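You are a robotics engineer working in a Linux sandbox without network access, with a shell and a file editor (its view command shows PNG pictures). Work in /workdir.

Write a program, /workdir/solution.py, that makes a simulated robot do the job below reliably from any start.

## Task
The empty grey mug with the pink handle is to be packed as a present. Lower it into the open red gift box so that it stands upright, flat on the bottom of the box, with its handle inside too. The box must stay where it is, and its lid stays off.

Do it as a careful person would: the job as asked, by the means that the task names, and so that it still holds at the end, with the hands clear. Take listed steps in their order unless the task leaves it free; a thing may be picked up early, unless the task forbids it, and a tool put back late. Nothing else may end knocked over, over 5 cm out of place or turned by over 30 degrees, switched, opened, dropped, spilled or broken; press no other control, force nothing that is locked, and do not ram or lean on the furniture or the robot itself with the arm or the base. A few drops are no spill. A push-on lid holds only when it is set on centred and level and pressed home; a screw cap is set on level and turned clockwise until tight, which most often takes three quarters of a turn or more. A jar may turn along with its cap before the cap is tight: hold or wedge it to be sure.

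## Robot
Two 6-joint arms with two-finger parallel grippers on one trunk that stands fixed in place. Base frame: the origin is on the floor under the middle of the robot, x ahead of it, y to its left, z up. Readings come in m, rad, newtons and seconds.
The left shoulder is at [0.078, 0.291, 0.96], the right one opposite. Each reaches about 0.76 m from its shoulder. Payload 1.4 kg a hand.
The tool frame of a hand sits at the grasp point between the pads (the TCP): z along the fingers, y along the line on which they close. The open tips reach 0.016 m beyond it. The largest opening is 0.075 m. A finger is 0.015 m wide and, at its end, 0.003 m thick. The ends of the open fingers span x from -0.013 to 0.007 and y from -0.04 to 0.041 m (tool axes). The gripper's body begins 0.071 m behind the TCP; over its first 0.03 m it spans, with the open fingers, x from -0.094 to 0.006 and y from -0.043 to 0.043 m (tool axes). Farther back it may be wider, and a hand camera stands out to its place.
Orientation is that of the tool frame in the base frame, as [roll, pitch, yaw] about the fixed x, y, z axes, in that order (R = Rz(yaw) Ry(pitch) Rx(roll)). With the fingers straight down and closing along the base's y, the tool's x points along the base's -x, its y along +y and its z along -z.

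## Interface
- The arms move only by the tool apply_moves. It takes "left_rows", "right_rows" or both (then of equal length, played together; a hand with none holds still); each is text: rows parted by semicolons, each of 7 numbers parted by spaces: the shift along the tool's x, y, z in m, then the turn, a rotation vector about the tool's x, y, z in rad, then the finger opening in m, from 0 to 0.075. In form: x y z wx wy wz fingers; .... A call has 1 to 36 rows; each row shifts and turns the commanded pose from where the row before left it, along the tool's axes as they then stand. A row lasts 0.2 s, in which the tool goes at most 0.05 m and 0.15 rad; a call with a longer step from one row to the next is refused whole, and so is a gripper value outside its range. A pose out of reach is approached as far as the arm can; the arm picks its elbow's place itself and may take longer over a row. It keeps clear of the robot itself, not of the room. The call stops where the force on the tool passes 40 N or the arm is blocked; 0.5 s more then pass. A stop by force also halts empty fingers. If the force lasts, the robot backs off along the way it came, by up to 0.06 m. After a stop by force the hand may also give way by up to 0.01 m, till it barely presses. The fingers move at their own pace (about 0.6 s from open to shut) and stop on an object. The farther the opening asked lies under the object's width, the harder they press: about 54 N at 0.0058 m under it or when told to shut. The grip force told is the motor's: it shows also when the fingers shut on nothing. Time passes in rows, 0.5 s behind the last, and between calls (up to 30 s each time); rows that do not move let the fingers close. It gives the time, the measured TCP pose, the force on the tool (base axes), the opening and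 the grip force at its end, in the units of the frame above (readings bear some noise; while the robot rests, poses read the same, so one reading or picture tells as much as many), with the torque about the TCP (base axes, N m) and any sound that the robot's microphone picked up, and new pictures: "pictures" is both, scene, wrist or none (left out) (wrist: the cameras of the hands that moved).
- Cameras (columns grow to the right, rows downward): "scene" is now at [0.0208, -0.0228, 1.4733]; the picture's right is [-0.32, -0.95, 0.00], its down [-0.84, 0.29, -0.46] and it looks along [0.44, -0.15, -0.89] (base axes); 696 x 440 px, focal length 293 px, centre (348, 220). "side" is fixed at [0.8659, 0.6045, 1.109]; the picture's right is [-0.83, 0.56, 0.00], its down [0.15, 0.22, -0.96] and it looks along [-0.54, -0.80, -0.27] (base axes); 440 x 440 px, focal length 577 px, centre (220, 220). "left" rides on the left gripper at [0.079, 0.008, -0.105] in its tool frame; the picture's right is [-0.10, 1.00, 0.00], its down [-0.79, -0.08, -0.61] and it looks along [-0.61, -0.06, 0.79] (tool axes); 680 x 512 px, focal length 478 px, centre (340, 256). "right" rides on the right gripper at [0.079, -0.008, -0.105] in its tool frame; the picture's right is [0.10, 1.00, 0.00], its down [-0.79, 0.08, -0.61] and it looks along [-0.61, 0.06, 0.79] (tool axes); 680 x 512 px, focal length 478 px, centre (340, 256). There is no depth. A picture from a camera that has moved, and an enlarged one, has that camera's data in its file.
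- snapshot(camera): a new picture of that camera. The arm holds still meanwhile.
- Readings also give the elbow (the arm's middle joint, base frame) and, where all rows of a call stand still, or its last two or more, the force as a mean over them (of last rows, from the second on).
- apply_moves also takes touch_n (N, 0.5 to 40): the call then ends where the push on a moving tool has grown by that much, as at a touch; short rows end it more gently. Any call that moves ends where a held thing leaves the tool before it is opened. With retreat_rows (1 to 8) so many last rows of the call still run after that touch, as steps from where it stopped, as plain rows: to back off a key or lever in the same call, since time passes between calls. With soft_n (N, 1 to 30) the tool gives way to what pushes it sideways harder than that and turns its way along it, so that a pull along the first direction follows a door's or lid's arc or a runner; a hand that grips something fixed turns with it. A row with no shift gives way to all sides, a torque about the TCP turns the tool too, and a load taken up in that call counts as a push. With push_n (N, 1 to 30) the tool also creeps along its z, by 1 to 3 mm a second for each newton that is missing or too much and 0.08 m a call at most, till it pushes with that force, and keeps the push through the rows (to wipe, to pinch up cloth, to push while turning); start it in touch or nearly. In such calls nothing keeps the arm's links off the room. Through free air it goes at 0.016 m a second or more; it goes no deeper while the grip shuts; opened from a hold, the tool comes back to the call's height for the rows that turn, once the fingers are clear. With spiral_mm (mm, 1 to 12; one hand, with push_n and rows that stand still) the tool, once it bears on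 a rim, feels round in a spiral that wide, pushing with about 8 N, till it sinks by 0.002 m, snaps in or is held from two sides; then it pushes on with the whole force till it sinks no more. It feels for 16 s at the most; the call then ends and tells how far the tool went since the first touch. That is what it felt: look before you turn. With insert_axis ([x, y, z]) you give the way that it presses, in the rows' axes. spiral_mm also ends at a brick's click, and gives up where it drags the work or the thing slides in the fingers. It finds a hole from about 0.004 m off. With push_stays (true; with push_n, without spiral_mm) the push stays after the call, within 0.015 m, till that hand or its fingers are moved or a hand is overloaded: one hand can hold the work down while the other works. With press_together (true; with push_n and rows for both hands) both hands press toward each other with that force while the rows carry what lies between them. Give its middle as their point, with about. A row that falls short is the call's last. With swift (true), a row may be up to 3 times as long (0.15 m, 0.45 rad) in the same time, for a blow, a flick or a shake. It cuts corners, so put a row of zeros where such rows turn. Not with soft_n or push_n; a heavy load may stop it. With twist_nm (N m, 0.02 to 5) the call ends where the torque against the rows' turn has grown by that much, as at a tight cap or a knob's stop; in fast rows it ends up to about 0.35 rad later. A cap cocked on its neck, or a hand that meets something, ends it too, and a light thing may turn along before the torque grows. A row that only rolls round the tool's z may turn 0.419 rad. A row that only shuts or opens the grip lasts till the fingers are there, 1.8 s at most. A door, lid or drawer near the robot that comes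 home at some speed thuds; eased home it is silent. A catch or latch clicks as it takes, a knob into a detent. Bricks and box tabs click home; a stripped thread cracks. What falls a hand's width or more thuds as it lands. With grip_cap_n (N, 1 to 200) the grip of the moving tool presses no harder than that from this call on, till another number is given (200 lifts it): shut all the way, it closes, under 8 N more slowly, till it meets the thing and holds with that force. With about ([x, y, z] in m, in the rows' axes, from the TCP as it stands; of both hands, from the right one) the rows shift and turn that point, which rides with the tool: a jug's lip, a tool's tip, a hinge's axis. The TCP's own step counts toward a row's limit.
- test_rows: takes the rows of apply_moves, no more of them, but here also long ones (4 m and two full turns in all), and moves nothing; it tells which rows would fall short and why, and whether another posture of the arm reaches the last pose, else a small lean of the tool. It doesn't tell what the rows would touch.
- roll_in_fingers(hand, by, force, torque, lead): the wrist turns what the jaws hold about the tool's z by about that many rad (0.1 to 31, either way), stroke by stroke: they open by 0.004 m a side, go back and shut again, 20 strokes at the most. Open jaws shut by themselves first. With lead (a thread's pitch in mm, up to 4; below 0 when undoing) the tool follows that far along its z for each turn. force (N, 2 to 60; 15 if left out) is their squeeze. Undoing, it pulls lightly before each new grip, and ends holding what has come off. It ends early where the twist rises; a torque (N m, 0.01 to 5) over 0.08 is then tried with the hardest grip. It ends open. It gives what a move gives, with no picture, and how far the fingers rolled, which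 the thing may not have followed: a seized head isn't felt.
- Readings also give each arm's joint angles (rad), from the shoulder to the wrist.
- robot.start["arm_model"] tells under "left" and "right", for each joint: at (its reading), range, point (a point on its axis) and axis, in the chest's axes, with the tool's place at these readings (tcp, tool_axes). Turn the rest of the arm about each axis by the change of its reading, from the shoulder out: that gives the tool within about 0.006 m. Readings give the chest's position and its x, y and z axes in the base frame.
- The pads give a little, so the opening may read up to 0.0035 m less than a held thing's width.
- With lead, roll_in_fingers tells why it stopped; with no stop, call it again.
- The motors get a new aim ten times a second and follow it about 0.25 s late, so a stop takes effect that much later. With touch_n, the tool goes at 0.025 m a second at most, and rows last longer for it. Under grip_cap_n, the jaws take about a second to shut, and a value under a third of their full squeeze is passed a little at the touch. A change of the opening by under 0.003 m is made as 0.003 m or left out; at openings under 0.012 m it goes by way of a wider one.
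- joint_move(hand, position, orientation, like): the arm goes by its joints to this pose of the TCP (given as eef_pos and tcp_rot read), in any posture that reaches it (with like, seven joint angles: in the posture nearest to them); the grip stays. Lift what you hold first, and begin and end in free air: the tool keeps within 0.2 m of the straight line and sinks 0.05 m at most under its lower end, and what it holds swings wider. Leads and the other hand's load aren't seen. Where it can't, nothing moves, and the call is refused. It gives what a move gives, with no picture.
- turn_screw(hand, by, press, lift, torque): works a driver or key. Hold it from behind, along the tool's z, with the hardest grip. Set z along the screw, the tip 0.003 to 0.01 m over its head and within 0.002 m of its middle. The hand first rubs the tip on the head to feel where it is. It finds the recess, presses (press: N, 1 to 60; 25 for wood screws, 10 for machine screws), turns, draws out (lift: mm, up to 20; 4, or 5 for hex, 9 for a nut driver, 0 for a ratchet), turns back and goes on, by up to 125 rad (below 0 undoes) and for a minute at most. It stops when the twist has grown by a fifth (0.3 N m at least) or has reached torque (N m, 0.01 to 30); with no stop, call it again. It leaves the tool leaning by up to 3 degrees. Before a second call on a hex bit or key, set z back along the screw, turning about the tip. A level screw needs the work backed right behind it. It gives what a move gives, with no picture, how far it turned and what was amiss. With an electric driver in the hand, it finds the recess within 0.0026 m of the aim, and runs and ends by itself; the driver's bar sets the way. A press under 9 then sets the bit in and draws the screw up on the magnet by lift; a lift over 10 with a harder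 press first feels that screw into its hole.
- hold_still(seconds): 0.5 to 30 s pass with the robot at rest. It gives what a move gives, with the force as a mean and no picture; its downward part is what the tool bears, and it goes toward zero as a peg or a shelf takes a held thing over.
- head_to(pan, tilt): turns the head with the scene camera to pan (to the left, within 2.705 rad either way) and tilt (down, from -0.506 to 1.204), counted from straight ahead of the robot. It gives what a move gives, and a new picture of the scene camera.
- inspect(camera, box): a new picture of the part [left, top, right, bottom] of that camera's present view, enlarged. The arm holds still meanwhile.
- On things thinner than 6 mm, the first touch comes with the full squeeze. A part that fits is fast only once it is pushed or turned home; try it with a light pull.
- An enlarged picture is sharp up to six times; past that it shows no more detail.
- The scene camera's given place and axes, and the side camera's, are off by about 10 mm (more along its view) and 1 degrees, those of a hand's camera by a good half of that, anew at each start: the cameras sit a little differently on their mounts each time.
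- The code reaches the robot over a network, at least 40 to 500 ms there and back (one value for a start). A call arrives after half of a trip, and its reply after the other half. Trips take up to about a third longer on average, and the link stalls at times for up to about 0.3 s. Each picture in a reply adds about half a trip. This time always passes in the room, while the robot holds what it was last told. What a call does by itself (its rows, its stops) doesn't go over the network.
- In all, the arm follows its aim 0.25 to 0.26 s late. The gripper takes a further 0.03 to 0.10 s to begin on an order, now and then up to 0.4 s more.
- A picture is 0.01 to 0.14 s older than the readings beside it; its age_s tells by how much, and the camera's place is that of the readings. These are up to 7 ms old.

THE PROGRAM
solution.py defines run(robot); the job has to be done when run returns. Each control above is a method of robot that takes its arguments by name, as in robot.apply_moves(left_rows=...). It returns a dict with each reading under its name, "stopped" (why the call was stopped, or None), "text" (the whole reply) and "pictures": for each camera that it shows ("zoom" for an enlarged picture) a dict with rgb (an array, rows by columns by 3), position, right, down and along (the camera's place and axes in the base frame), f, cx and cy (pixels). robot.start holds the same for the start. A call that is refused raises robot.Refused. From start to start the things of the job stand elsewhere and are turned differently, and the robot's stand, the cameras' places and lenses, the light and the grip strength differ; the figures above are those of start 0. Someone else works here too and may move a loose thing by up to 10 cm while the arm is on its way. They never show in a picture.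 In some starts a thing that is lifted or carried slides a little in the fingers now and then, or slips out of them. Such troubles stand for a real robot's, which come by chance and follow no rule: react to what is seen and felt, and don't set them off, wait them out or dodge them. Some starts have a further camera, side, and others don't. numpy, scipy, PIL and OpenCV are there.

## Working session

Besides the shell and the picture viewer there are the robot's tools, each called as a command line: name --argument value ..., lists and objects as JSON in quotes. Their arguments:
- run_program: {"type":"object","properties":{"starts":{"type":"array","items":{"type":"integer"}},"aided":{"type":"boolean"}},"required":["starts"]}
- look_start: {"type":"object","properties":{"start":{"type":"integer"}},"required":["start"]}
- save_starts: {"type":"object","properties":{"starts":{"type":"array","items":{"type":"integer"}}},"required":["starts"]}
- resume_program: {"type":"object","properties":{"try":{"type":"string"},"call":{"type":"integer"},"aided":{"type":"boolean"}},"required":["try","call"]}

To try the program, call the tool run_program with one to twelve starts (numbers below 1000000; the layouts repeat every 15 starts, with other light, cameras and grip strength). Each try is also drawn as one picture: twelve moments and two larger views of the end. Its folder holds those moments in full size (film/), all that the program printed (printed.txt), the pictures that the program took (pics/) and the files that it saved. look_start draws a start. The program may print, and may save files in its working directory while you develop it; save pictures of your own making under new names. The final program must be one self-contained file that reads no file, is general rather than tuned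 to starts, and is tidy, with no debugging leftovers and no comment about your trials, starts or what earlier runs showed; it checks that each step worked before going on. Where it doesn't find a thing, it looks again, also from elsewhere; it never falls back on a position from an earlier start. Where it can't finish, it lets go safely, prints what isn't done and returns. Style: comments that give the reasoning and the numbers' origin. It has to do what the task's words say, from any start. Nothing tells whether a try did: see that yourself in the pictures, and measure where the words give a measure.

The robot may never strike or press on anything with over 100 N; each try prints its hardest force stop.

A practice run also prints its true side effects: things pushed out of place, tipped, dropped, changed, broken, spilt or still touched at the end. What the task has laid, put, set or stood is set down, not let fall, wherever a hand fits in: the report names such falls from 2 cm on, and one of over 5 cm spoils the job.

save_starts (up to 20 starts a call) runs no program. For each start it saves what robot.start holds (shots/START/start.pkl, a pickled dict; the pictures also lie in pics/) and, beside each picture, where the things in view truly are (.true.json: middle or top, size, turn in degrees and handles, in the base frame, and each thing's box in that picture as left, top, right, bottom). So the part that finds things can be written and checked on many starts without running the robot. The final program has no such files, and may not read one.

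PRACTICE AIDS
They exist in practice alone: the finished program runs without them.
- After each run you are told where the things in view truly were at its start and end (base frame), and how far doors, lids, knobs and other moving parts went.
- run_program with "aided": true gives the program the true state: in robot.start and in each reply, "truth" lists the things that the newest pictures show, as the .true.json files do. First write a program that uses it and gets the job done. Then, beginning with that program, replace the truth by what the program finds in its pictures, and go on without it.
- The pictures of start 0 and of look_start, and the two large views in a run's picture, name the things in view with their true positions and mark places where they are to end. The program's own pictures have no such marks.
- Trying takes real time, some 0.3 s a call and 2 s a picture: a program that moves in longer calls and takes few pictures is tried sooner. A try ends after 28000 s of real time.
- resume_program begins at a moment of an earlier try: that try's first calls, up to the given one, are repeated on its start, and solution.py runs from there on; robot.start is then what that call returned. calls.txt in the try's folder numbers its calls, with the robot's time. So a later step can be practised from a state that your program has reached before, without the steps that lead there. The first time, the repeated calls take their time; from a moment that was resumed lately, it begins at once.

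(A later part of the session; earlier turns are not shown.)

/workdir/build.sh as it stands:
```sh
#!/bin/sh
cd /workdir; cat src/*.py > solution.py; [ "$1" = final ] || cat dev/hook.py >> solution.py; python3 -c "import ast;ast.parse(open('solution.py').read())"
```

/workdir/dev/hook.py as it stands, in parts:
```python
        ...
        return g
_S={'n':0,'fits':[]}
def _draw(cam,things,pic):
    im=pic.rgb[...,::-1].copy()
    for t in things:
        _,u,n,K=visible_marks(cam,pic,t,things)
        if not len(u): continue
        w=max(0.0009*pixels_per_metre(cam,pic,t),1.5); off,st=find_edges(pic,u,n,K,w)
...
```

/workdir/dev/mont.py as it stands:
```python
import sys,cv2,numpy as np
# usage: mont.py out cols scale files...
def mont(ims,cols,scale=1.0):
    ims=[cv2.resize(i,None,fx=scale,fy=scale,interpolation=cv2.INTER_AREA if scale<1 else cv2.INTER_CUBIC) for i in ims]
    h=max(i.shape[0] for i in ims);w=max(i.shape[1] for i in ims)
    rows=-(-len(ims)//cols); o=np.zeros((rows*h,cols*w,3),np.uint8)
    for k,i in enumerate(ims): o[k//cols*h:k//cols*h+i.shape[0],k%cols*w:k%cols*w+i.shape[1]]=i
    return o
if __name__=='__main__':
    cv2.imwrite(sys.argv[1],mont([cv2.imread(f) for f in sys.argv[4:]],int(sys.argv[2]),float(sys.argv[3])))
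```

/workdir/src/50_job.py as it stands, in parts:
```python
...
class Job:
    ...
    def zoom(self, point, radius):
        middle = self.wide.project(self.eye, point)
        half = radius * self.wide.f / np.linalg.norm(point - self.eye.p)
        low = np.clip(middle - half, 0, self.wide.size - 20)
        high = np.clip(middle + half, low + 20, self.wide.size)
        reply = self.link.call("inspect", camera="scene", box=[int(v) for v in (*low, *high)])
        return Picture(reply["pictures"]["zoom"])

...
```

run_program --starts '[1,2,3,4,5,6]' --aided true

```text
start 1: the program ran to its end; ended at 131 s after 108 calls; force stops 0; side effects: none; picture: runs/008_start1/film.png
truly, at the start (base frame, m): mug middle [0.667, 0.09, 0.8], turned -133.0 degrees; box lid middle [0.64, 0.28, 0.776], turned -90.0 degrees; gift box middle [0.592, -0.109, 0.798], turned -150.0 degrees
truly, at the end (base frame, m): mug middle [0.586, -0.121, 0.804], turned -117.0 degrees
truly, parts that move: stapler arm turns from 0 (shut) to 9 (open) degrees: -0 at the start, -0 to -0 on the way, -0 at the end; ink pad lid turns from 0 (shut) to 180 (open) degrees: 180 at the start, 180 to 180 on the way, 180 at the end
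, -0.118, 0.917], -120.0, 1, 0.866) ('box', [0.592, -0.109, 0.798], -150.0, 0, 0.75)
fit025 c76 watch | 0.97/66 1.00/99 p[566.4, -107.2, 749.6] y31 l0.0 d[0.1, 0.1, -0.0] | 0.79/81 0.67/108 p[560.9, -99.4, 865.5] y-100 l0.6 d[-0.0, -0.0, -1.1] | cam[-0.0, 0.0, -0.0] [-0.0, -0.1, 0.0]
 > steer c79 t98 mug [561.0, -102.0, 854.0] inbox [-1.5, 7.3, 104.1] yaw -131 lean 0.1 w 7.8 Fz -3.9 spare 27 off [-1.0, -1.2, -0.1] ('mug', [0.577, -0.12, 0.906], -120.0, 1, 0.855) ('box', [0.592, -0.109, 0.798], -150.0, 0, 0.75)
fit026 c81 watch | 0.97/64 1.00/98 p[566.4, -107.3, 749.6] y31 l0.0 d[-0.0, -0.1, -0.0] | 0.76/78 0.70/112 p[560.8, -102.0, 853.9] y-100 l0.3 d[-0.6, -0.3, 0.3] | cam[-0.0, 0.0, -0.0] [-0.0, -0.1, 0.0]
 > steer c86 t104 mug [562.0, -101.0, 814.0] inbox [-0.3, 7.2, 64.3] yaw -131 lean 0.2 w 7.8 Fz -2.3 spare 37 off [0.1, -0.6, 0.3] ('mug', [0.578, -0.12, 0.867], -120.0, 1, 0.816) ('box', [0.592, -0.109, 0.798], -150.0, 0, 0.75)
fit027 c88 watch | 0.92/59 1.00/98 p[566.1, -107.1, 749.6] y31 l0.0 d[-0.3, 0.2, -0.0] | 0.74/75 0.79/117 p[561.9, -102.5, 815.8] y-100 l0.6 d[-0.6, -1.3, 2.0] | cam[1.0, 0.0, 0.0] [0.0, -0.0, 0.1]
 > steer c92 t109 mug [562.0, -100.0, 776.0] inbox [-0.2, 8.0, 26.1] yaw -131 lean 0.2 w 7.3 Fz -0.4 spare 44 off [-0.3, 0.1, 0.1] ('mug', [0.581, -0.119, 0.825], -119.0, 3, 0.772) ('box', [0.592, -0.109, 0.798], -150.0, 0, 0.75)
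fit028 c94 watch | 1.00/69 1.00/98 p[565.9, -107.1, 749.6] y31 l0.0 d[-0.1, -0.0, -0.0] | 0.83/69 0.84/94 p[565.3, -101.3, 774.1] y-101 l2.1 d[3.5, -1.0, -1.5] | cam[-0.0, 0.0, 0.0] [-0.0, -0.1, -0.0]
 > let_go c102 t118 mug [560.0, -99.0, 795.0] inbox [-0.8, 10.1, 45.6] yaw -131 lean 1.0 w 19.4 Fz -3.2 spare 32 ('mug', [0.586, -0.121, 0.804], -117.0, 0, 0.754) ('box', [0.592, -0.109, 0.799], -150.0, 0, 0.75)
 > set_down c102 t118 mug [560.0, -99.0, 795.0] inbox [-0.8, 10.1, 45.6] yaw -131 lean 1.0 w 19.4 Fz -3.2 spare 32 off [-1.9, 1.6, 41.6] ('mug', [0.586, -0.121, 0.804], -117.0, 0, 0.754) ('box', [0.592, -0.109, 0.799], -150.0, 0, 0.75)
fit029 c108 find_box | 1.00/124 p[570.3, -98.2, 764.5] y30 l0.9 d[4.3, 9.0, 15.0]
fit030 c108 find_mug | 0.98/123 p[568.1, -93.0, 772.3] y30 l0.9 d[-2.2, 5.2, 3.8] | 1.00/124
fit031 c108 survey | 1.00/124 p[562.7, -104.8, 750.0] y30 l0.0 d[-7.6, -6.6, 0.0] | 0.94/137 p[560.9, -99.5, 757.5] y-100 l0.7 d[-7.2, -6.5, 3.5] | cam[1.0, 1.0, -10.0] [-0.6, 0.6, 0.1]
 > survey packed True ('mug', [0.586, -0.121, 0.804], -117.0, 0, 0.754)
The mug stands in the box.
calls 108 cpu 7

start 2: the program ran to its end; ended at 100 s after 68 calls; force stops 0; side effects: none; picture: runs/008_start2/film.png
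truly, at the start (base frame, m): mug middle [0.475, 0.152, 0.8], turned 71.0 degrees; gift box middle [0.609, -0.204, 0.798], turned -179.0 degrees; box lid middle [0.54, 0.33, 0.776], turned -90.0 degrees; pen pot middle [0.54, -0.501, 0.799], turned -90.0 degrees
truly, at the end (base frame, m): mug middle [0.621, -0.204, 0.804], turned 28.0 degrees; pen pot middle [0.54, -0.501, 0.799], turned -90.0 degrees; box lid middle [0.54, 0.33, 0.776], turned -90.0 degrees
truly, parts that move: stapler arm turns from 0 (shut) to 9 (open) degrees: -0 at the start, -0 to -0 on the way, -0 at the end; ink pad lid turns from 0 (shut) to 180 (open) degrees: 180 at the start, 180 to 180 on the way, 180 at the end; punch button slides from 0 (shut) to 6 (open) mm: -0 at the start, -0 to -0 on the way, -0 at the end; kitchen scale tare button slides from 0 (shut) to 2 (open) mm: -0 at the start, -0 to -0 on the way, -0 at the end
re 54 off [-0.1, 0.3, -0.3] ('mug', [0.618, -0.209, 0.922], 25.0, 1, 0.87) ('box', [0.609, -0.204, 0.798], -179.0, 0, 0.75)
fit013 c35 watch | 0.99/95 0.76/87 p[593.4, -210.3, 749.6] y0 l0.0 d[-0.0, -0.0, 0.0] | 0.92/22 0.77/82 p[586.9, -222.6, 870.3] y46 l0.4 d[1.2, -3.8, -1.2] | cam[-0.0, 2.0, -0.0] [-0.2, 0.1, -0.0]
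 > steer c38 t58 mug [586.0, -220.0, 853.0] inbox [-7.7, -9.4, 103.3] yaw 46 lean 0.3 w 7.7 Fz -2.3 spare 59 off [-0.0, -0.7, -0.9] ('mug', [0.617, -0.205, 0.904], 25.0, 1, 0.853) ('box', [0.609, -0.204, 0.798], -179.0, 0, 0.75)
fit014 c40 watch | 0.95/82 0.80/86 p[593.6, -210.4, 749.6] y0 l0.0 d[0.2, -0.1, -0.0] | 0.91/20 0.81/87 p[585.9, -219.4, 853.2] y46 l0.3 d[0.2, 0.3, 0.2] | cam[0.0, 1.0, -0.0] [-0.1, 0.1, -0.0]
 > steer c45 t65 mug [585.0, -220.0, 813.0] inbox [-8.4, -9.6, 63.3] yaw 46 lean 0.1 w 7.7 Fz -0.5 spare 75 off [-0.7, -0.9, -0.7] ('mug', [0.617, -0.205, 0.864], 26.0, 1, 0.813) ('box', [0.609, -0.204, 0.798], -179.0, 0, 0.75)
fit015 c47 watch | 1.00/73 0.80/86 p[593.4, -210.3, 749.6] y0 l0.0 d[-0.1, 0.1, -0.0] | 0.83/15 0.80/81 p[583.9, -218.0, 812.8] y46 l0.8 d[-1.3, 2.0, -0.2] | cam[1.0, 2.0, 0.0] [-0.1, 0.2, -0.1]
 > steer c50 t70 mug [586.0, -218.0, 777.0] inbox [-7.7, -7.9, 26.9] yaw 46 lean 0.1 w 7.7 Fz -0.7 spare 88 off [0.0, 0.8, 0.9] ('mug', [0.617, -0.205, 0.828], 26.0, 1, 0.777) ('box', [0.609, -0.204, 0.798], -179.0, 0, 0.75)
fit016 c52 watch | 1.00/43 0.80/86 p[592.4, -210.1, 749.6] y0 l0.0 d[-1.0, 0.2, -0.0] | 0.83/10 0.77/37 p[584.0, -217.6, 775.6] y45 l0.7 d[-1.7, 0.7, -0.9] | cam[1.0, 1.0, 1.0] [0.1, 0.2, -0.3]
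 > let_go c62 t85 mug [583.0, -221.0, 789.0] inbox [-9.7, -10.6, 39.1] yaw 46 lean 0.9 w 18.7 Fz -3.4 spare 83 ('mug', [0.621, -0.204, 0.804], 28.0, 0, 0.754) ('box', [0.609, -0.204, 0.799], -179.0, 0, 0.75)
 > set_down c62 t85 mug [583.0, -221.0, 789.0] inbox [-9.7, -10.6, 39.1] yaw 46 lean 0.9 w 18.7 Fz -3.4 spare 83 off [-2.1, -1.9, 35.1] ('mug', [0.621, -0.204, 0.804], 28.0, 0, 0.754) ('box', [0.609, -0.204, 0.799], -179.0, 0, 0.75)
fit017 c68 find_box | 1.00/124 p[605.2, -215.6, 767.8] y0 l1.6 d[12.7, -5.5, 18.2]
fit018 c68 find_mug | 0.99/128 p[594.7, -221.9, 776.7] y0 l0.9 d[-10.4, -6.3, 4.8] | 1.00/124
fit019 c68 survey | 1.00/124 p[587.3, -208.5, 750.0] y0 l0.0 d[-17.8, 7.1, -0.0] | 0.95/156 p[577.5, -215.1, 758.7] y48 l0.7 d[-17.2, 6.8, 4.7] | cam[1.0, -1.0, -1.0] [0.6, 1.5, -0.0]
 > survey packed True ('mug', [0.621, -0.204, 0.804], 28.0, 0, 0.754)
The mug stands in the box.
calls 68 cpu 3

start 3: the program ran to its end; ended at 302 s after 216 calls; force stops 0; side effects: mug is still touched; picture: runs/008_start3/film.png
truly, at the start (base frame, m): mug middle [0.509, -0.052, 0.8], turned -131.0 degrees; box lid middle [0.59, 0.28, 0.776], turned -90.0 degrees; gift box middle [0.599, -0.411, 0.798], turned 46.0 degrees; pen pot middle [0.59, -0.571, 0.799], turned -90.0 degrees
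truly, at the end (base frame, m): mug middle [0.534, -0.029, 0.924], turned -150.0 degrees; ink pad lid middle [0.84, -0.063, 0.754], turned to 180.0 degrees (shut 0.0, open 180.0); ink pad middle [0.84, -0.136, 0.757], turned 0.0 degrees; stapler arm middle [0.805, 0.148, 0.791], turned to -0.0 degrees (shut 0.0, open 9.0); stapler middle [0.805, 0.15, 0.766], turned -90.0 degrees; box lid middle [0.59, 0.28, 0.776], turned -90.0 degrees; gift card middle [0.895, 0.046, 0.75], turned -90.0 degrees; gift box middle [0.599, -0.411, 0.798], turned 46.0 degrees; gift card middle [0.895, 0.138, 0.75], turned -90.0 degrees
truly, parts that move: ink pad lid turns from 0 (shut) to 180 (open) degrees: 180 at the start, 180 to 180 on the way, 180 at the end; stapler arm turns from 0 (shut) to 9 (open) degrees: -0 at the start, -0 to -0 on the way, -0 at the end
.0, -29.0, 872.0] inbox [230.4, 308.2, 122.6] yaw -174 lean 0.6 w 7.8 Fz -6.4 spare 49 ('mug', [0.526, -0.036, 0.919], -148.0, 2, 0.868) ('box', [0.599, -0.411, 0.798], 46.0, 0, 0.75)
fit037 c175 watch | 0.00/0 p[605.4, -409.5, 749.5] y45 l0.0 d[0.0, 0.0, 0.0] | 0.95/141 p[550.8, -29.4, 868.3] y-130 l2.6 d[3.3, -0.3, -3.7]
Starting over: I can't see the box where it should be.
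 > steer c186 t259 mug [549.0, -25.0, 770.0] inbox [234.1, 310.0, 21.0] yaw -174 lean 0.1 w 7.8 Fz -0.6 spare 80 off [0.2, -0.2, -0.1] ('mug', [0.527, -0.032, 0.819], -148.0, 1, 0.768) ('box', [0.599, -0.411, 0.798], 46.0, 0, 0.75)
 > let_go c195 t271 mug [543.0, -27.0, 787.0] inbox [229.1, 312.9, 37.1] yaw -174 lean 1.8 w 18.6 Fz -2.3 spare 73 ('mug', [0.531, -0.031, 0.8], -148.0, 0, 0.75) ('box', [0.599, -0.411, 0.798], 46.0, 0, 0.75)
 > set_down c195 t271 mug [543.0, -27.0, 787.0] inbox [229.1, 312.9, 37.1] yaw -174 lean 1.8 w 18.6 Fz -2.3 spare 73 off [-5.5, -1.7, 36.1] ('mug', [0.531, -0.031, 0.8], -148.0, 0, 0.75) ('box', [0.599, -0.411, 0.798], 46.0, 0, 0.75)
fit038 c200 find_box | 0.97/120 p[609.9, -411.2, 758.7] y45 l0.4 d[4.5, -1.7, 9.2]
fit039 c200 find_mug | 0.29/38 p[577.1, -418.6, 778.0] y45 l1.5 d[-32.7, -7.4, 15.2] | 0.96/106
fit040 c201 find_mug | 0.94/141 p[556.8, -24.2, 760.6] y0 l0.9 d[-13.2, -4.2, 10.6] | 0.00/0
fit041 c201 survey | 0.98/122 p[605.3, -409.7, 749.5] y45 l0.0 d[-4.6, 1.5, -0.5] | 0.88/163 p[552.3, -23.7, 750.6] y-129 l0.0 d[-4.5, 0.6, 0.6] | cam[0.0, -0.0, -7.0] [0.0, 0.3, 0.0]
 > survey packed False ('mug', [0.531, -0.031, 0.8], -148.0, 0, 0.75) ('box', [0.599, -0.411, 0.798], 46.0, 0, 0.75)
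 > plan cost 0.8 right side -1 tilt 40 swing 0 handle -158 play 12.7
fit042 c204 locate_hand | 0.98/122 | 0.00/0 | cam[1.0, -0.0, 0.0] [0.1, -0.1, -0.3]
fit043 c206 locate_hand | 0.94/100 | 0.00/0 | cam[-1.0, 0.0, -0.0] [0.0, 0.2, 0.2]
 > take c210 t294 mug [552.0, -24.0, 751.0] inbox [237.9, 308.6, 1.1] yaw -175 lean 0.0 w 7.2 Fz 2.4 spare 84 ('mug', [0.532, -0.029, 0.8], -150.0, 0, 0.75) ('box', [0.599, -0.411, 0.798], 46.0, 0, 0.75)
 > lift c215 t302 mug [554.0, -22.0, 876.0] inbox [240.3, 309.0, 126.8] yaw -174 lean 0.4 w 7.2 Fz -1.7 spare 43 ('mug', [0.534, -0.029, 0.924], -150.0, 1, 0.873) ('box', [0.599, -0.411, 0.798], 46.0, 0, 0.75)
fit044 c216 watch | 0.00/0 p[605.3, -409.7, 749.5] y45 l0.0 d[0.0, 0.0, 0.0] | 0.93/142 p[558.3, -22.4, 873.4] y-131 l2.2 d[4.5, -0.7, -2.9]
Starting over: I can't see the box where it should be.
Not done.
calls 216 cpu 8

start 4: the program ran to its end; ended at 31 s after 28 calls; force stops 0; side effects: none; picture: runs/008_start4/film.png
truly, at the start (base frame, m): mug middle [0.634, 0.052, 0.8], turned -112.0 degrees; gift box middle [0.653, -0.156, 0.798], turned -41.0 degrees; box lid middle [0.64, 0.38, 0.776], turned -90.0 degrees; pen pot middle [0.701, -0.35, 0.799], turned -90.0 degrees
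truly, at the end (base frame, m): mug middle [0.634, 0.052, 0.8], turned -112.0 degrees
 neither arm can take the mug and reach the box with it.
fit011 c14 find_box | 0.95/118 p[645.6, -166.2, 757.3] y49 l1.3 d[2.9, -10.1, 7.5]
fit012 c14 find_mug | 0.16/17 p[639.3, -132.2, 751.6] y49 l1.4 d[-6.3, 34.0, -9.7] | 0.95/115
fit013 c15 find_mug | 0.99/148 p[635.6, 58.1, 753.4] y0 l0.7 d[-9.4, -1.9, 3.4] | 1.00/20
fit014 c15 survey | 0.99/142 p[642.7, -156.2, 749.8] y49 l0.0 d[-2.9, 10.0, -0.2] | 0.91/257 p[631.4, 66.8, 750.2] y-94 l0.0 d[-4.2, 8.8, 0.2] | cam[0.0, -1.0, -3.0] [0.9, 0.2, -0.1]
 > survey packed False ('mug', [0.634, 0.052, 0.8], -112.0, 0, 0.75)
 > no staging
Starting over: neither arm can take the mug and reach the box with it.
fit015 c18 find_box | 0.95/118 p[645.6, -166.2, 757.4] y49 l1.3 d[2.9, -9.9, 7.5]
fit016 c18 find_mug | 0.13/13 p[636.2, -135.1, 750.6] y49 l1.7 d[-9.4, 31.1, -10.8] | 0.95/115
fit017 c19 find_mug | 0.99/148 p[635.5, 58.0, 753.5] y0 l0.7 d[-9.5, -2.0, 3.5] | 1.00/20
fit018 c19 survey | 0.99/142 p[642.9, -156.1, 749.8] y49 l0.0 d[-2.6, 10.0, -0.2] | 0.90/255 p[631.6, 66.9, 750.2] y-94 l0.0 d[-3.9, 8.8, 0.2] | cam[0.0, -1.0, -4.0] [0.9, 0.2, -0.1]
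 > survey packed False ('mug', [0.634, 0.052, 0.8], -112.0, 0, 0.75)
 > no staging
Starting over: neither arm can take the mug and reach the box with it.
fit019 c22 find_box | 0.95/118 p[645.5, -166.1, 757.4] y49 l1.3 d[2.6, -10.0, 7.6]
fit020 c22 find_mug | 0.14/14 p[640.2, -133.2, 749.3] y49 l1.6 d[-5.4, 33.0, -12.0] | 0.95/116
fit021 c23 find_mug | 0.99/148 p[635.5, 58.0, 753.5] y0 l0.7 d[-9.5, -2.0, 3.5] | 1.00/20
fit022 c23 survey | 0.99/142 p[642.8, -156.0, 749.8] y49 l0.0 d[-2.7, 10.1, -0.2] | 0.90/254 p[631.6, 67.0, 750.2] y-94 l0.0 d[-4.0, 8.9, 0.2] | cam[0.0, -1.0, -4.0] [0.9, 0.2, -0.1]
 > survey packed False ('mug', [0.634, 0.052, 0.8], -112.0, 0, 0.75)
 > no staging
Starting over: neither arm can take the mug and reach the box with it.
fit023 c26 find_box | 0.94/117 p[645.6, -166.2, 757.3] y49 l1.3 d[2.8, -10.2, 7.5]
fit024 c26 find_mug | 0.10/9 p[645.3, -136.2, 741.2] y49 l1.6 d[-0.4, 30.0, -20.2] | 0.94/117
fit025 c27 find_mug | 0.99/148 p[635.7, 58.1, 753.3] y0 l0.7 d[-9.3, -1.9, 3.3] | 1.00/20
fit026 c27 survey | 0.99/142 p[642.8, -156.0, 749.8] y49 l0.0 d[-2.9, 10.2, -0.2] | 0.89/252 p[631.6, 67.0, 750.2] y-94 l0.0 d[-4.2, 9.0, 0.2] | cam[0.0, -1.0, -3.0] [0.9, 0.2, -0.1]
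 > survey packed False ('mug', [0.634, 0.052, 0.8], -112.0, 0, 0.75)
 > no staging
Starting over: neither arm can take the mug and reach the box with it.
Not done.
calls 28 cpu 12

start 5: the program ran to its end; ended at 113 s after 89 calls; force stops 0; side effects: none; picture: runs/008_start5/film.png
truly, at the start (base frame, m): mug middle [0.617, 0.091, 0.8], turned 33.0 degrees; gift box middle [0.643, -0.128, 0.798], turned -88.0 degrees; pen pot middle [0.688, -0.4, 0.799], turned -90.0 degrees; box lid middle [0.64, 0.33, 0.776], turned -90.0 degrees
truly, at the end (base frame, m): mug middle [0.648, -0.117, 0.804], turned 12.0 degrees
truly, parts that move: stapler arm turns from 0 (shut) to 9 (open) degrees: -0 at the start, -0 to -0 on the way, -0 at the end; ink pad lid turns from 0 (shut) to 180 (open) degrees: 180 at the start, 180 to 180 on the way, 180 at the end
 w 8.1 Fz -3.6 spare 65 off [0.5, 0.1, 4.1] ('mug', [0.649, -0.121, 0.93], 9.0, 0, 0.88) ('box', [0.645, -0.142, 0.799], -87.0, 0, 0.75)
fit019 c56 watch | 0.39/31 0.77/96 p[625.2, -122.1, 749.6] y3 l0.0 d[0.0, 0.0, -0.0] | 0.79/82 0.63/77 p[613.3, -116.1, 877.6] y36 l0.4 d[0.7, -0.2, 1.7] | cam[-0.0, -3.0, -4.0] [-0.3, -0.3, 0.1]
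 > steer c59 t78 mug [613.0, -116.0, 853.0] inbox [-12.4, 6.5, 103.8] yaw 33 lean 0.1 w 8.1 Fz -2.7 spare 74 off [0.5, -0.2, -0.4] ('mug', [0.648, -0.12, 0.907], 9.0, 1, 0.856) ('box', [0.645, -0.142, 0.799], -87.0, 0, 0.75)
fit020 c61 watch | 0.40/30 0.79/84 p[625.3, -122.1, 749.6] y3 l0.0 d[0.1, 0.0, -0.0] | 0.73/76 0.70/88 p[613.4, -115.8, 852.2] y36 l0.2 d[0.9, 0.4, -1.1] | cam[0.0, -4.0, -0.0] [0.2, -0.1, 0.1]
 > steer c65 t82 mug [613.0, -116.0, 813.0] inbox [-11.9, 6.9, 63.7] yaw 33 lean 0.3 w 8.1 Fz -0.3 spare 88 off [1.0, 0.1, -0.3] ('mug', [0.648, -0.121, 0.867], 9.0, 1, 0.816) ('box', [0.645, -0.142, 0.799], -87.0, 0, 0.75)
fit021 c67 watch | 0.33/23 0.80/86 p[623.8, -122.4, 749.6] y2 l0.0 d[-1.5, -0.3, -0.0] | 0.71/62 0.62/83 p[612.6, -116.9, 813.8] y34 l0.1 d[-0.6, -1.1, 0.5] | cam[-0.0, -3.0, 0.0] [0.2, 0.0, -0.0]
 > steer c71 t87 mug [610.0, -115.0, 775.0] inbox [-13.2, 7.5, 25.0] yaw 34 lean 0.1 w 8.1 Fz -0.8 spare 100 off [-0.4, 0.8, -1.0] ('mug', [0.645, -0.116, 0.828], 11.0, 1, 0.778) ('box', [0.645, -0.141, 0.799], -87.0, 0, 0.75)
fit022 c73 watch | 0.43/31 0.81/87 p[624.4, -120.8, 749.6] y3 l0.0 d[0.5, 1.6, 0.0] | 0.66/57 0.74/76 p[610.5, -113.5, 774.0] y34 l0.3 d[0.2, 2.0, -0.5] | cam[0.0, -2.0, -1.0] [-0.1, 0.2, 0.0]
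 > let_go c83 t100 mug [609.0, -113.0, 790.0] inbox [-14.6, 8.8, 40.1] yaw 33 lean 1.1 w 19.1 Fz -2.9 spare 93 ('mug', [0.648, -0.117, 0.804], 12.0, 0, 0.754) ('box', [0.646, -0.14, 0.799], -86.0, 0, 0.75)
 > set_down c83 t100 mug [609.0, -113.0, 790.0] inbox [-14.6, 8.8, 40.1] yaw 33 lean 1.1 w 19.1 Fz -2.9 spare 93 off [-1.7, 1.8, 36.1] ('mug', [0.648, -0.117, 0.804], 12.0, 0, 0.754) ('box', [0.646, -0.14, 0.799], -86.0, 0, 0.75)
fit023 c89 find_box | 1.00/124 p[628.2, -126.5, 765.4] y4 l0.7 d[3.8, -5.7, 15.8]
fit024 c89 find_mug | 0.99/109 p[609.1, -106.9, 772.1] y4 l0.5 d[-19.1, 19.6, 2.7] | 1.00/124
fit025 c89 survey | 1.00/124 p[621.3, -130.8, 750.0] y4 l0.0 d[-6.9, -4.2, 0.0] | 0.93/115 p[601.8, -111.1, 757.0] y32 l0.5 d[-7.3, -4.2, 3.0] | cam[1.0, 0.0, -10.0] [-0.4, 0.6, 0.0]
 > survey packed True ('mug', [0.648, -0.117, 0.804], 12.0, 0, 0.754)
The mug stands in the box.
calls 89 cpu 8

start 6: the program ran to its end; ended at 267 s after 214 calls; force stops 0; side effects: none; picture: runs/008_start6/film.png
truly, at the start (base frame, m): mug middle [0.632, 0.111, 0.8], turned -91.0 degrees; gift box middle [0.581, -0.166, 0.798], turned 164.0 degrees; pen pot middle [0.634, -0.35, 0.799], turned -90.0 degrees; box lid middle [0.59, 0.38, 0.776], turned -90.0 degrees
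truly, at the end (base frame, m): mug middle [0.556, 0.194, 0.8], turned -70.0 degrees; box lid middle [0.59, 0.38, 0.776], turned -90.0 degrees; stapler arm middle [0.805, 0.248, 0.791], turned to -0.0 degrees (shut 0.0, open 9.0); stapler middle [0.805, 0.25, 0.766], turned -90.0 degrees; gift card middle [0.895, 0.238, 0.75], turned -90.0 degrees; ink pad lid middle [0.84, 0.037, 0.754], turned to 180.0 degrees (shut 0.0, open 180.0); gift card middle [0.895, 0.33, 0.75], turned -90.0 degrees; gift card middle [0.895, 0.146, 0.75], turned -90.0 degrees; gift box middle [0.581, -0.166, 0.798], turned 164.0 degrees; ink pad middle [0.84, -0.036, 0.757], turned 0.0 degrees
truly, parts that move: stapler arm turns from 0 (shut) to 9 (open) degrees: -0 at the start, -0 to -0 on the way, -0 at the end; ink pad lid turns from 0 (shut) to 180 (open) degrees: 180 at the start, 180 to 180 on the way, 180 at the end; kitchen scale tare button slides from 0 (shut) to 2 (open) mm: -0 at the start, -0 to -0 on the way, -0 at the end
0] inbox [312.1, 110.7, 16.8] yaw -146 lean 0.2 w 5.1 Fz -3.7 spare 47 off [-1.3, -0.3, -3.3] ('mug', [0.578, 0.14, 0.808], -87.0, 10, 0.748) ('box', [0.581, -0.166, 0.798], 164.0, 0, 0.75)
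 > let_go c181 t224 mug [538.0, 151.0, 770.0] inbox [299.3, 117.9, 20.0] yaw -146 lean 0.5 w 18.9 Fz -2.1 spare 59 ('mug', [0.592, 0.144, 0.8], -95.0, 0, 0.75) ('box', [0.581, -0.166, 0.798], 164.0, 0, 0.75)
 > set_down c181 t224 mug [538.0, 151.0, 770.0] inbox [299.3, 117.9, 20.0] yaw -146 lean 0.5 w 18.9 Fz -2.1 spare 59 off [-11.7, -10.5, 20.0] ('mug', [0.592, 0.144, 0.8], -95.0, 0, 0.75) ('box', [0.581, -0.166, 0.798], 164.0, 0, 0.75)
fit034 c186 find_box | 1.00/114 p[568.8, -160.4, 751.2] y74 l0.4 d[0.8, 8.6, 1.2]
fit035 c186 find_mug | 0.21/25 p[578.2, -191.8, 754.7] y74 l1.8 d[9.4, -31.4, -0.4] | 1.00/104
fit036 c187 find_mug | 0.95/142 p[577.8, 164.8, 756.9] y-0 l0.7 d[-12.2, -0.2, 6.9] | 0.00/0
fit037 c187 survey | 1.00/114 p[567.7, -168.2, 749.9] y74 l0.0 d[-1.1, -7.8, -0.1] | 0.90/167 p[577.1, 156.8, 750.2] y-76 l0.0 d[-0.7, -8.0, 0.2] | cam[0.0, 1.0, -3.0] [-0.7, 0.1, 0.1]
 > survey packed False ('mug', [0.592, 0.144, 0.8], -95.0, 0, 0.75)
 > staging cost 25.9 left tilt 28 to [532.1, 201.8, 750.2] -53
fit038 c191 locate_hand | 0.98/131 | 0.18/3 | cam[5.0, 1.0, 4.0] [-0.6, 0.2, -1.1]
fit039 c193 locate_hand | 0.96/108 | 0.00/0 | cam[-2.0, 1.0, -4.0] [-0.2, -0.5, -0.1]
 > take c197 t247 mug [577.0, 157.0, 750.0] inbox [314.6, 81.9, 0.3] yaw -150 lean 0.0 w 5.9 Fz 1.1 spare 66 ('mug', [0.591, 0.142, 0.801], -94.0, 1, 0.75) ('box', [0.581, -0.166, 0.798], 164.0, 0, 0.75)
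 > lift c199 t250 mug [578.0, 158.0, 774.0] inbox [316.2, 81.6, 23.9] yaw -150 lean 0.3 w 5.9 Fz -4.0 spare 59 ('mug', [0.592, 0.144, 0.822], -94.0, 1, 0.771) ('box', [0.581, -0.166, 0.798], 164.0, 0, 0.75)
 > carry c201 t253 mug [531.0, 202.0, 776.0] inbox [344.8, 138.6, 26.3] yaw -126 lean 0.2 w 5.9 Fz -3.5 spare 116 off [-1.0, -0.1, 1.0] ('mug', [0.552, 0.193, 0.825], -70.0, 1, 0.774) ('box', [0.581, -0.166, 0.798], 164.0, 0, 0.75)
 > let_go c214 t267 mug [525.0, 203.0, 789.0] inbox [344.2, 144.5, 39.0] yaw -127 lean 1.6 w 18.9 Fz -1.7 spare 108 ('mug', [0.556, 0.194, 0.8], -70.0, 0, 0.75) ('box', [0.581, -0.166, 0.798], 164.0, 0, 0.75)
 > set_down c214 t267 mug [525.0, 203.0, 789.0] inbox [344.2, 144.5, 39.0] yaw -127 lean 1.6 w 18.9 Fz -1.7 spare 108 off [-6.8, 0.9, 38.7] ('mug', [0.556, 0.194, 0.8], -70.0, 0, 0.75) ('box', [0.581, -0.166, 0.798], 164.0, 0, 0.75)
Not done.
calls 214 cpu 27
```

```bash
cd /workdir && python3 - <<'EOF'
s=open('dev/hook.py').read()
s=s.replace("_S={'n':0,'fits':[]}","""_S={'n':0,'fits':[]}
import builtins as _bi
_det=open('detail.txt','w')
def print(*a):
    _bi.print(*a,file=_det,flush=True); t=str(a[0])
    if not t.startswith(('fit',' >','  ##','   !!')): _bi.print(*[str(x)[:150] if 'Traceback' not in t else x for x in a])""")
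open('dev/hook.py','w').write(s)
EOF
cd runs; grep -v "^fit" 008_start5/printed.txt | cut -c1-220 | head -14; echo; grep -v "^fit" 008_start6/printed.txt | cut -c1-180 | head -34;  ls 008_start6 008_start4 008_start5 008_start1| grep table; grep -h "inspect" 008_start4/calls.txt | head -3
```

```text
 > survey packed False ('mug', [0.617, 0.091, 0.8], 33.0, 0, 0.75)
 > plan cost 14.2 right side 1 tilt 56 swing 8 handle 10 play 11.9
 > staging cost 23.7 left tilt 36 to [580.2, 130.2, 750.4] 59
 > take c17 t23 mug [580.0, 85.0, 750.0] inbox [-36.2, 207.7, 0.8] yaw 52 lean 0.0 w 10.7 Fz 2.7 spare 48 ('mug', [0.617, 0.093, 0.801], 34.0, 1, 0.75) ('box', [0.643, -0.128, 0.798], -88.0, 0, 0.75)
   !! 19 apply_moves stopped in row 5 (right hand): the held thing left the tool; the commanded pose is now the measured one ['stopped in row 5 (right hand): the held thing left the tool; the commanded pose is now the me
  ## lift trouble: the right arm was stopped (stopped in row 5 (right hand): the held thing left the tool; the commanded pose is now the measured one)
Starting over: the right arm was stopped (stopped in row 5 (right hand): the held thing left the tool; the commanded pose is now the measured one).
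 > survey packed False ('mug', [0.605, 0.106, 0.8], 40.0, 0, 0.75)
 > plan cost 15.6 right side -1 tilt 60 swing -8 handle 31 play 9.3
 > no staging
 > take c35 t51 mug [570.0, 98.0, 750.0] inbox [-46.7, 221.2, 0.8] yaw 59 lean 0.0 w 11.3 Fz 3.2 spare 59 ('mug', [0.609, 0.105, 0.801], 37.0, 1, 0.75) ('box', [0.643, -0.128, 0.798], -88.0, 0, 0.75)
 > lift c40 t58 mug [571.0, 100.0, 871.0] inbox [-45.8, 222.6, 121.1] yaw 59 lean 0.1 w 8.4 Fz -2.8 spare 31 ('mug', [0.618, 0.107, 0.919], 31.0, 6, 0.862) ('box', [0.643, -0.128, 0.798], -88.0, 0, 0.75)
 > carry c44 t63 mug [607.0, -117.0, 867.0] inbox [-17.1, 4.5, 117.6] yaw 34 lean 0.9 w 8.1 Fz -4.4 spare 80 off [-4.3, -2.3, -4.6] ('mug', [0.656, -0.122, 0.908], 5.0, 2, 0.855) ('box', [0.645, -0.142, 0.799], -87.0, 0,
 > steer c54 t74 mug [613.0, -116.0, 876.0] inbox [-12.4, 6.9, 126.3] yaw 33 lean 0.4 w 8.1 Fz -3.6 spare 65 off [0.5, 0.1, 4.1] ('mug', [0.649, -0.121, 0.93], 9.0, 0, 0.88) ('box', [0.645, -0.142, 0.799], -87.0, 0, 0.75

 > survey packed False ('mug', [0.632, 0.111, 0.8], -91.0, 0, 0.75)
 > no staging
Starting over: neither arm can take the mug and reach the box with it.
 > survey packed False ('mug', [0.632, 0.111, 0.8], -91.0, 0, 0.75)
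 > staging cost 19.9 left tilt 36 to [525.7, 185.0, 750.1] -97
 > take c22 t26 mug [616.0, 125.0, 750.0] inbox [294.9, 36.1, 0.2] yaw -146 lean 0.0 w 6.7 Fz -0.1 spare 56 ('mug', [0.633, 0.113, 0.8], -89.0, 0, 0.75) ('box', [0.581, -0.166, 0.7
 > lift c24 t29 mug [618.0, 126.0, 776.0] inbox [296.5, 34.3, 26.0] yaw -146 lean 0.2 w 6.7 Fz -3.3 spare 48 ('mug', [0.635, 0.115, 0.823], -89.0, 0, 0.773) ('box', [0.581, -0.166,
 > carry c27 t33 mug [528.0, 185.0, 779.0] inbox [328.4, 136.9, 28.7] yaw -170 lean 0.4 w 4.6 Fz -3.9 spare 125 off [2.7, 0.4, 3.5] ('mug', [0.54, 0.16, 0.814], -110.0, 3, 0.761) (
 > let_go c43 t50 mug [508.0, 189.0, 779.0] inbox [326.2, 157.9, 29.1] yaw -171 lean 5.1 w 18.6 Fz -3.0 spare 114 ('mug', [0.542, 0.163, 0.8], -100.0, 0, 0.75) ('box', [0.581, -0.1
 > set_down c43 t50 mug [508.0, 189.0, 779.0] inbox [326.2, 157.9, 29.1] yaw -171 lean 5.1 w 18.6 Fz -3.0 spare 114 off [-18.2, 4.1, 28.9] ('mug', [0.542, 0.163, 0.8], -100.0, 0, 0
 > survey packed False ('mug', [0.542, 0.163, 0.8], -100.0, 0, 0.75)
 > plan cost 20.2 right side -1 tilt 60 swing -12 handle -115 play 10.6
 > staging cost 28.9 left tilt 20 to [559.7, 175.2, 750.1] -61
 > take c63 t79 mug [530.0, 175.0, 750.0] inbox [319.5, 133.1, 0.2] yaw -155 lean 0.0 w 7.6 Fz 3.3 spare 61 ('mug', [0.543, 0.156, 0.802], -93.0, 6, 0.745) ('box', [0.581, -0.166, 
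 > lift c68 t86 mug [530.0, 176.0, 875.0] inbox [319.9, 133.0, 125.1] yaw -155 lean 0.2 w 6.5 Fz -3.1 spare 33 ('mug', [0.548, 0.154, 0.92], -93.0, 4, 0.866) ('box', [0.581, -0.166
Starting over: I can't see the box where it should be.
 > steer c78 t96 mug [530.0, 175.0, 770.0] inbox [319.1, 132.3, 20.5] yaw -155 lean 0.2 w 6.5 Fz -1.5 spare 58 off [0.6, -0.6, 0.3] ('mug', [0.548, 0.152, 0.815], -94.0, 4, 0.762) 
 > let_go c86 t106 mug [527.0, 173.0, 792.0] inbox [317.0, 135.1, 41.8] yaw -155 lean 1.6 w 18.6 Fz -3.5 spare 50 ('mug', [0.553, 0.157, 0.8], -96.0, 0, 0.75) ('box', [0.581, -0.16
 > set_down c86 t106 mug [527.0, 173.0, 792.0] inbox [317.0, 135.1, 41.8] yaw -155 lean 1.6 w 18.6 Fz -3.5 spare 50 off [-2.7, -1.8, 41.6] ('mug', [0.553, 0.157, 0.8], -96.0, 0, 0.
 > survey packed False ('mug', [0.553, 0.157, 0.8], -96.0, 0, 0.75)
 > plan cost 16.9 right side -1 tilt 60 swing -8 handle -114 play 10.9
 > staging cost 26.6 left tilt 20 to [554.6, 198.7, 750.1] -54
 > take c105 t133 mug [540.0, 169.0, 750.0] inbox [316.4, 121.5, 0.1] yaw -151 lean 0.0 w 5.9 Fz 3.3 spare 57 ('mug', [0.555, 0.147, 0.802], -89.0, 9, 0.742) ('box', [0.581, -0.166
 > lift c108 t139 mug [537.0, 165.0, 873.0] inbox [312.0, 122.4, 122.9] yaw -151 lean 0.7 w 5.7 Fz -5.9 spare 27 ('mug', [0.557, 0.14, 0.916], -89.0, 3, 0.862) ('box', [0.581, -0.1
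Starting over: I can't see the box where it should be.
 > steer c121 t152 mug [540.0, 169.0, 769.0] inbox [316.5, 121.4, 19.3] yaw -151 lean 0.1 w 5.4 Fz 0.6 spare 54 off [0.1, 0.1, -0.8] ('mug', [0.559, 0.143, 0.815], -89.0, 4, 0.76) 
 > let_go c129 t161 mug [538.0, 167.0, 793.0] inbox [314.4, 122.5, 43.2] yaw -151 lean 1.1 w 18.6 Fz -2.4 spare 46 ('mug', [0.565, 0.149, 0.8], -90.0, 0, 0.75) ('box', [0.581, -0.1
 > set_down c129 t161 mug [538.0, 167.0, 793.0] inbox [314.4, 122.5, 43.2] yaw -151 lean 1.1 w 18.6 Fz -2.4 spare 46 off [-1.6, -1.6, 43.1] ('mug', [0.565, 0.149, 0.8], -90.0, 0, 0
 > survey packed False ('mug', [0.565, 0.149, 0.8], -90.0, 0, 0.75)
 > plan cost 20.4 right side -1 tilt 60 swing -4 handle -111 play 11.9
 > staging cost 25.7 left tilt 32 to [595.2, 146.9, 750.0] -52
 > take c149 t189 mug [550.0, 162.0, 750.0] inbox [312.7, 109.6, 0.0] yaw -146 lean 0.0 w 6.5 Fz 3.2 spare 49 ('mug', [0.569, 0.141, 0.802], -84.0, 8, 0.742) ('box', [0.581, -0.166
 > lift c154 t196 mug [549.0, 162.0, 866.0] inbox [312.1, 110.4, 116.2] yaw -146 lean 0.6 w 5.1 Fz -4.4 spare 20 ('mug', [0.579, 0.14, 0.908], -87.0, 9, 0.848) ('box', [0.581, -0.1
Starting over: I can't see the box where it should be.
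table006.png
table012.png
table018.png
table006.png
table010.png
table014.png
table018.png
table022.png
table026.png
table006.png
table012.png
table006.png
table010.png
table016.png
table023.png
table030.png
table037.png
6 9.0 s inspect
7 9.6 s inspect
8 10.2 s inspect
```

```bash
cd /workdir/runs; python3 ../dev/mont.py /tmp/a.png 4 0.9 008_start4/pics/008_zoom.png 008_start4/table006.png 008_start6/pics/008_zoom.png 008_start6/table006.png 008_start1/pics/008_zoom.png 008_start1/table006.png 008_start5/pics/009_zoom.png 008_start5/table006.png
```

```text
[ WARN:0@0.018] global loadsave.cpp:275 findDecoder imread_('008_start6/pics/008_zoom.png'): can't open/read file: check file path/integrity
Traceback (most recent call last):
  File "/workdir/runs/../dev/mont.py", line 10, in <module>
    cv2.imwrite(sys.argv[1],mont([cv2.imread(f) for f in sys.argv[4:]],int(sys.argv[2]),float(sys.argv[3])))
                            ~~~~^^^^^^^^^^^^^^^^^^^^^^^^^^^^^^^^^^^^^^^^^^^^^^^^^^^^^^^^^^^^^^^^^^^^^^^^^^^
  File "/workdir/runs/../dev/mont.py", line 4, in mont
    ims=[cv2.resize(i,None,fx=scale,fy=scale,interpolation=cv2.INTER_AREA if scale<1 else cv2.INTER_CUBIC) for i in ims]
         ~~~~~~~~~~^^^^^^^^^^^^^^^^^^^^^^^^^^^^^^^^^^^^^^^^^^^^^^^^^^^^^^^^^^^^^^^^^^^^^^^^^^^^^^^^^^^^^^^
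cv2.error: OpenCV(4.12.0) /io/opencv/modules/imgproc/src/resize.cpp:4208: error: (-215:Assertion failed) !ssize.empty() in function 'resize'
```

View /tmp/a.png

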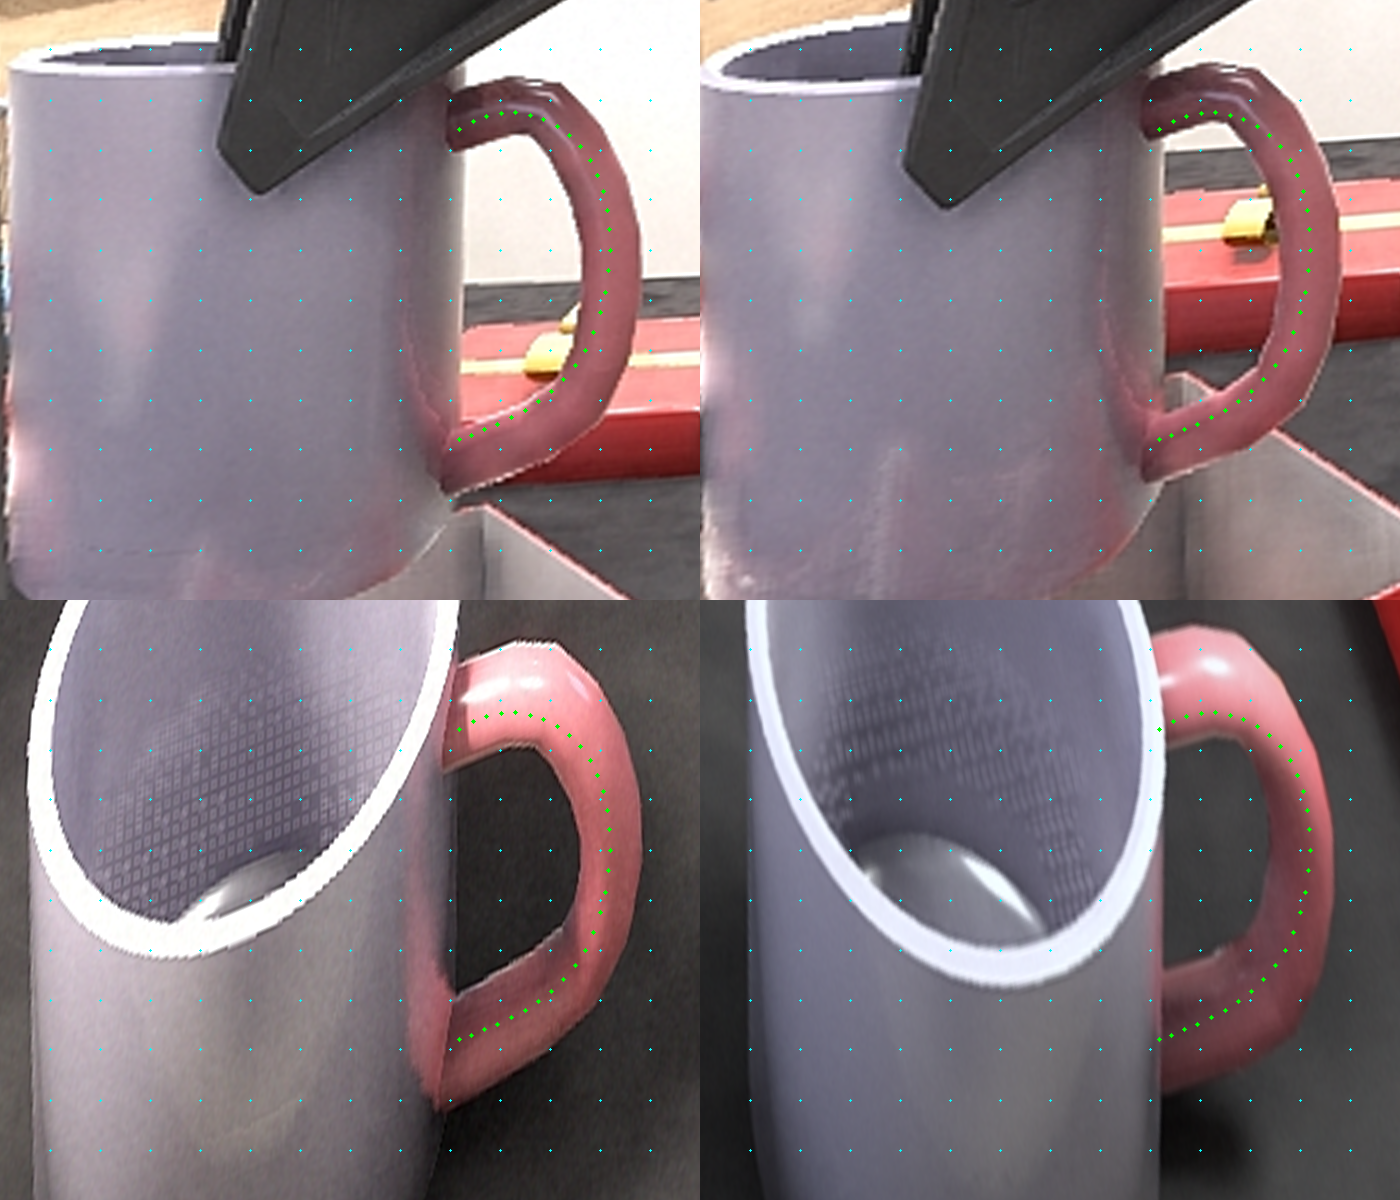

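```bash
cd /workdir/runs; grep "locate_hand" 008_start6/printed.txt | cut -c1-150; z(){ python3 - "$1" <<'EOF'
import sys,glob
print(sorted(glob.glob(sys.argv[1]+'/pics/*zoom.png'))[2])
EOF
}; python3 ../dev/mont.py /tmp/a.png 4 0.62 008_start6/fit017* 008_start6/fit018* 008_start6/fit024* 008_start6/fit025* $(z 008_start4) 008_start4/table006.png $(z 008_start6) 008_start6/table006.png $(z 008_start1) 008_start1/table006.png $(z 008_start5) 008_start5/table006.png && echo ok
```

```text
fit011 c14 locate_hand | 0.91/109 | 0.00/0 | cam[-7.0, 4.0, 4.0] [-1.3, 6.9, 0.2]
fit012 c16 locate_hand | 0.85/94 | 0.00/0 | cam[-3.0, -0.0, -5.0] [-0.1, -0.6, -0.5]
fit017 c53 locate_hand | 0.86/101 | 0.00/0 | cam[-8.0, -12.0, -5.0] [-4.1, 3.6, -1.4]
fit018 c55 locate_hand | 0.83/44 | 0.00/0 | cam[8.0, 15.0, -6.0] [1.6, -0.2, 0.9]
fit024 c96 locate_hand | 0.77/82 | 0.00/0 | cam[-10.0, -14.0, 5.0] [-1.2, 0.3, -0.9]
fit025 c98 locate_hand | 0.93/51 | 0.00/0 | cam[9.0, 22.0, -9.0] [2.3, -1.3, 1.4]
fit031 c139 locate_hand | 0.73/80 | 0.00/0 | cam[-12.0, -20.0, 10.0] [-1.8, 1.7, -1.6]
fit032 c141 locate_hand | 0.91/41 | 0.00/0 | cam[7.0, 20.0, -8.0] [2.2, -0.8, 0.9]
fit038 c191 locate_hand | 0.98/131 | 0.18/3 | cam[5.0, 1.0, 4.0] [-0.6, 0.2, -1.1]
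fit039 c193 locate_hand | 0.96/108 | 0.00/0 | cam[-2.0, 1.0, -4.0] [-0.2, -0.5, -0.1]
ok
```

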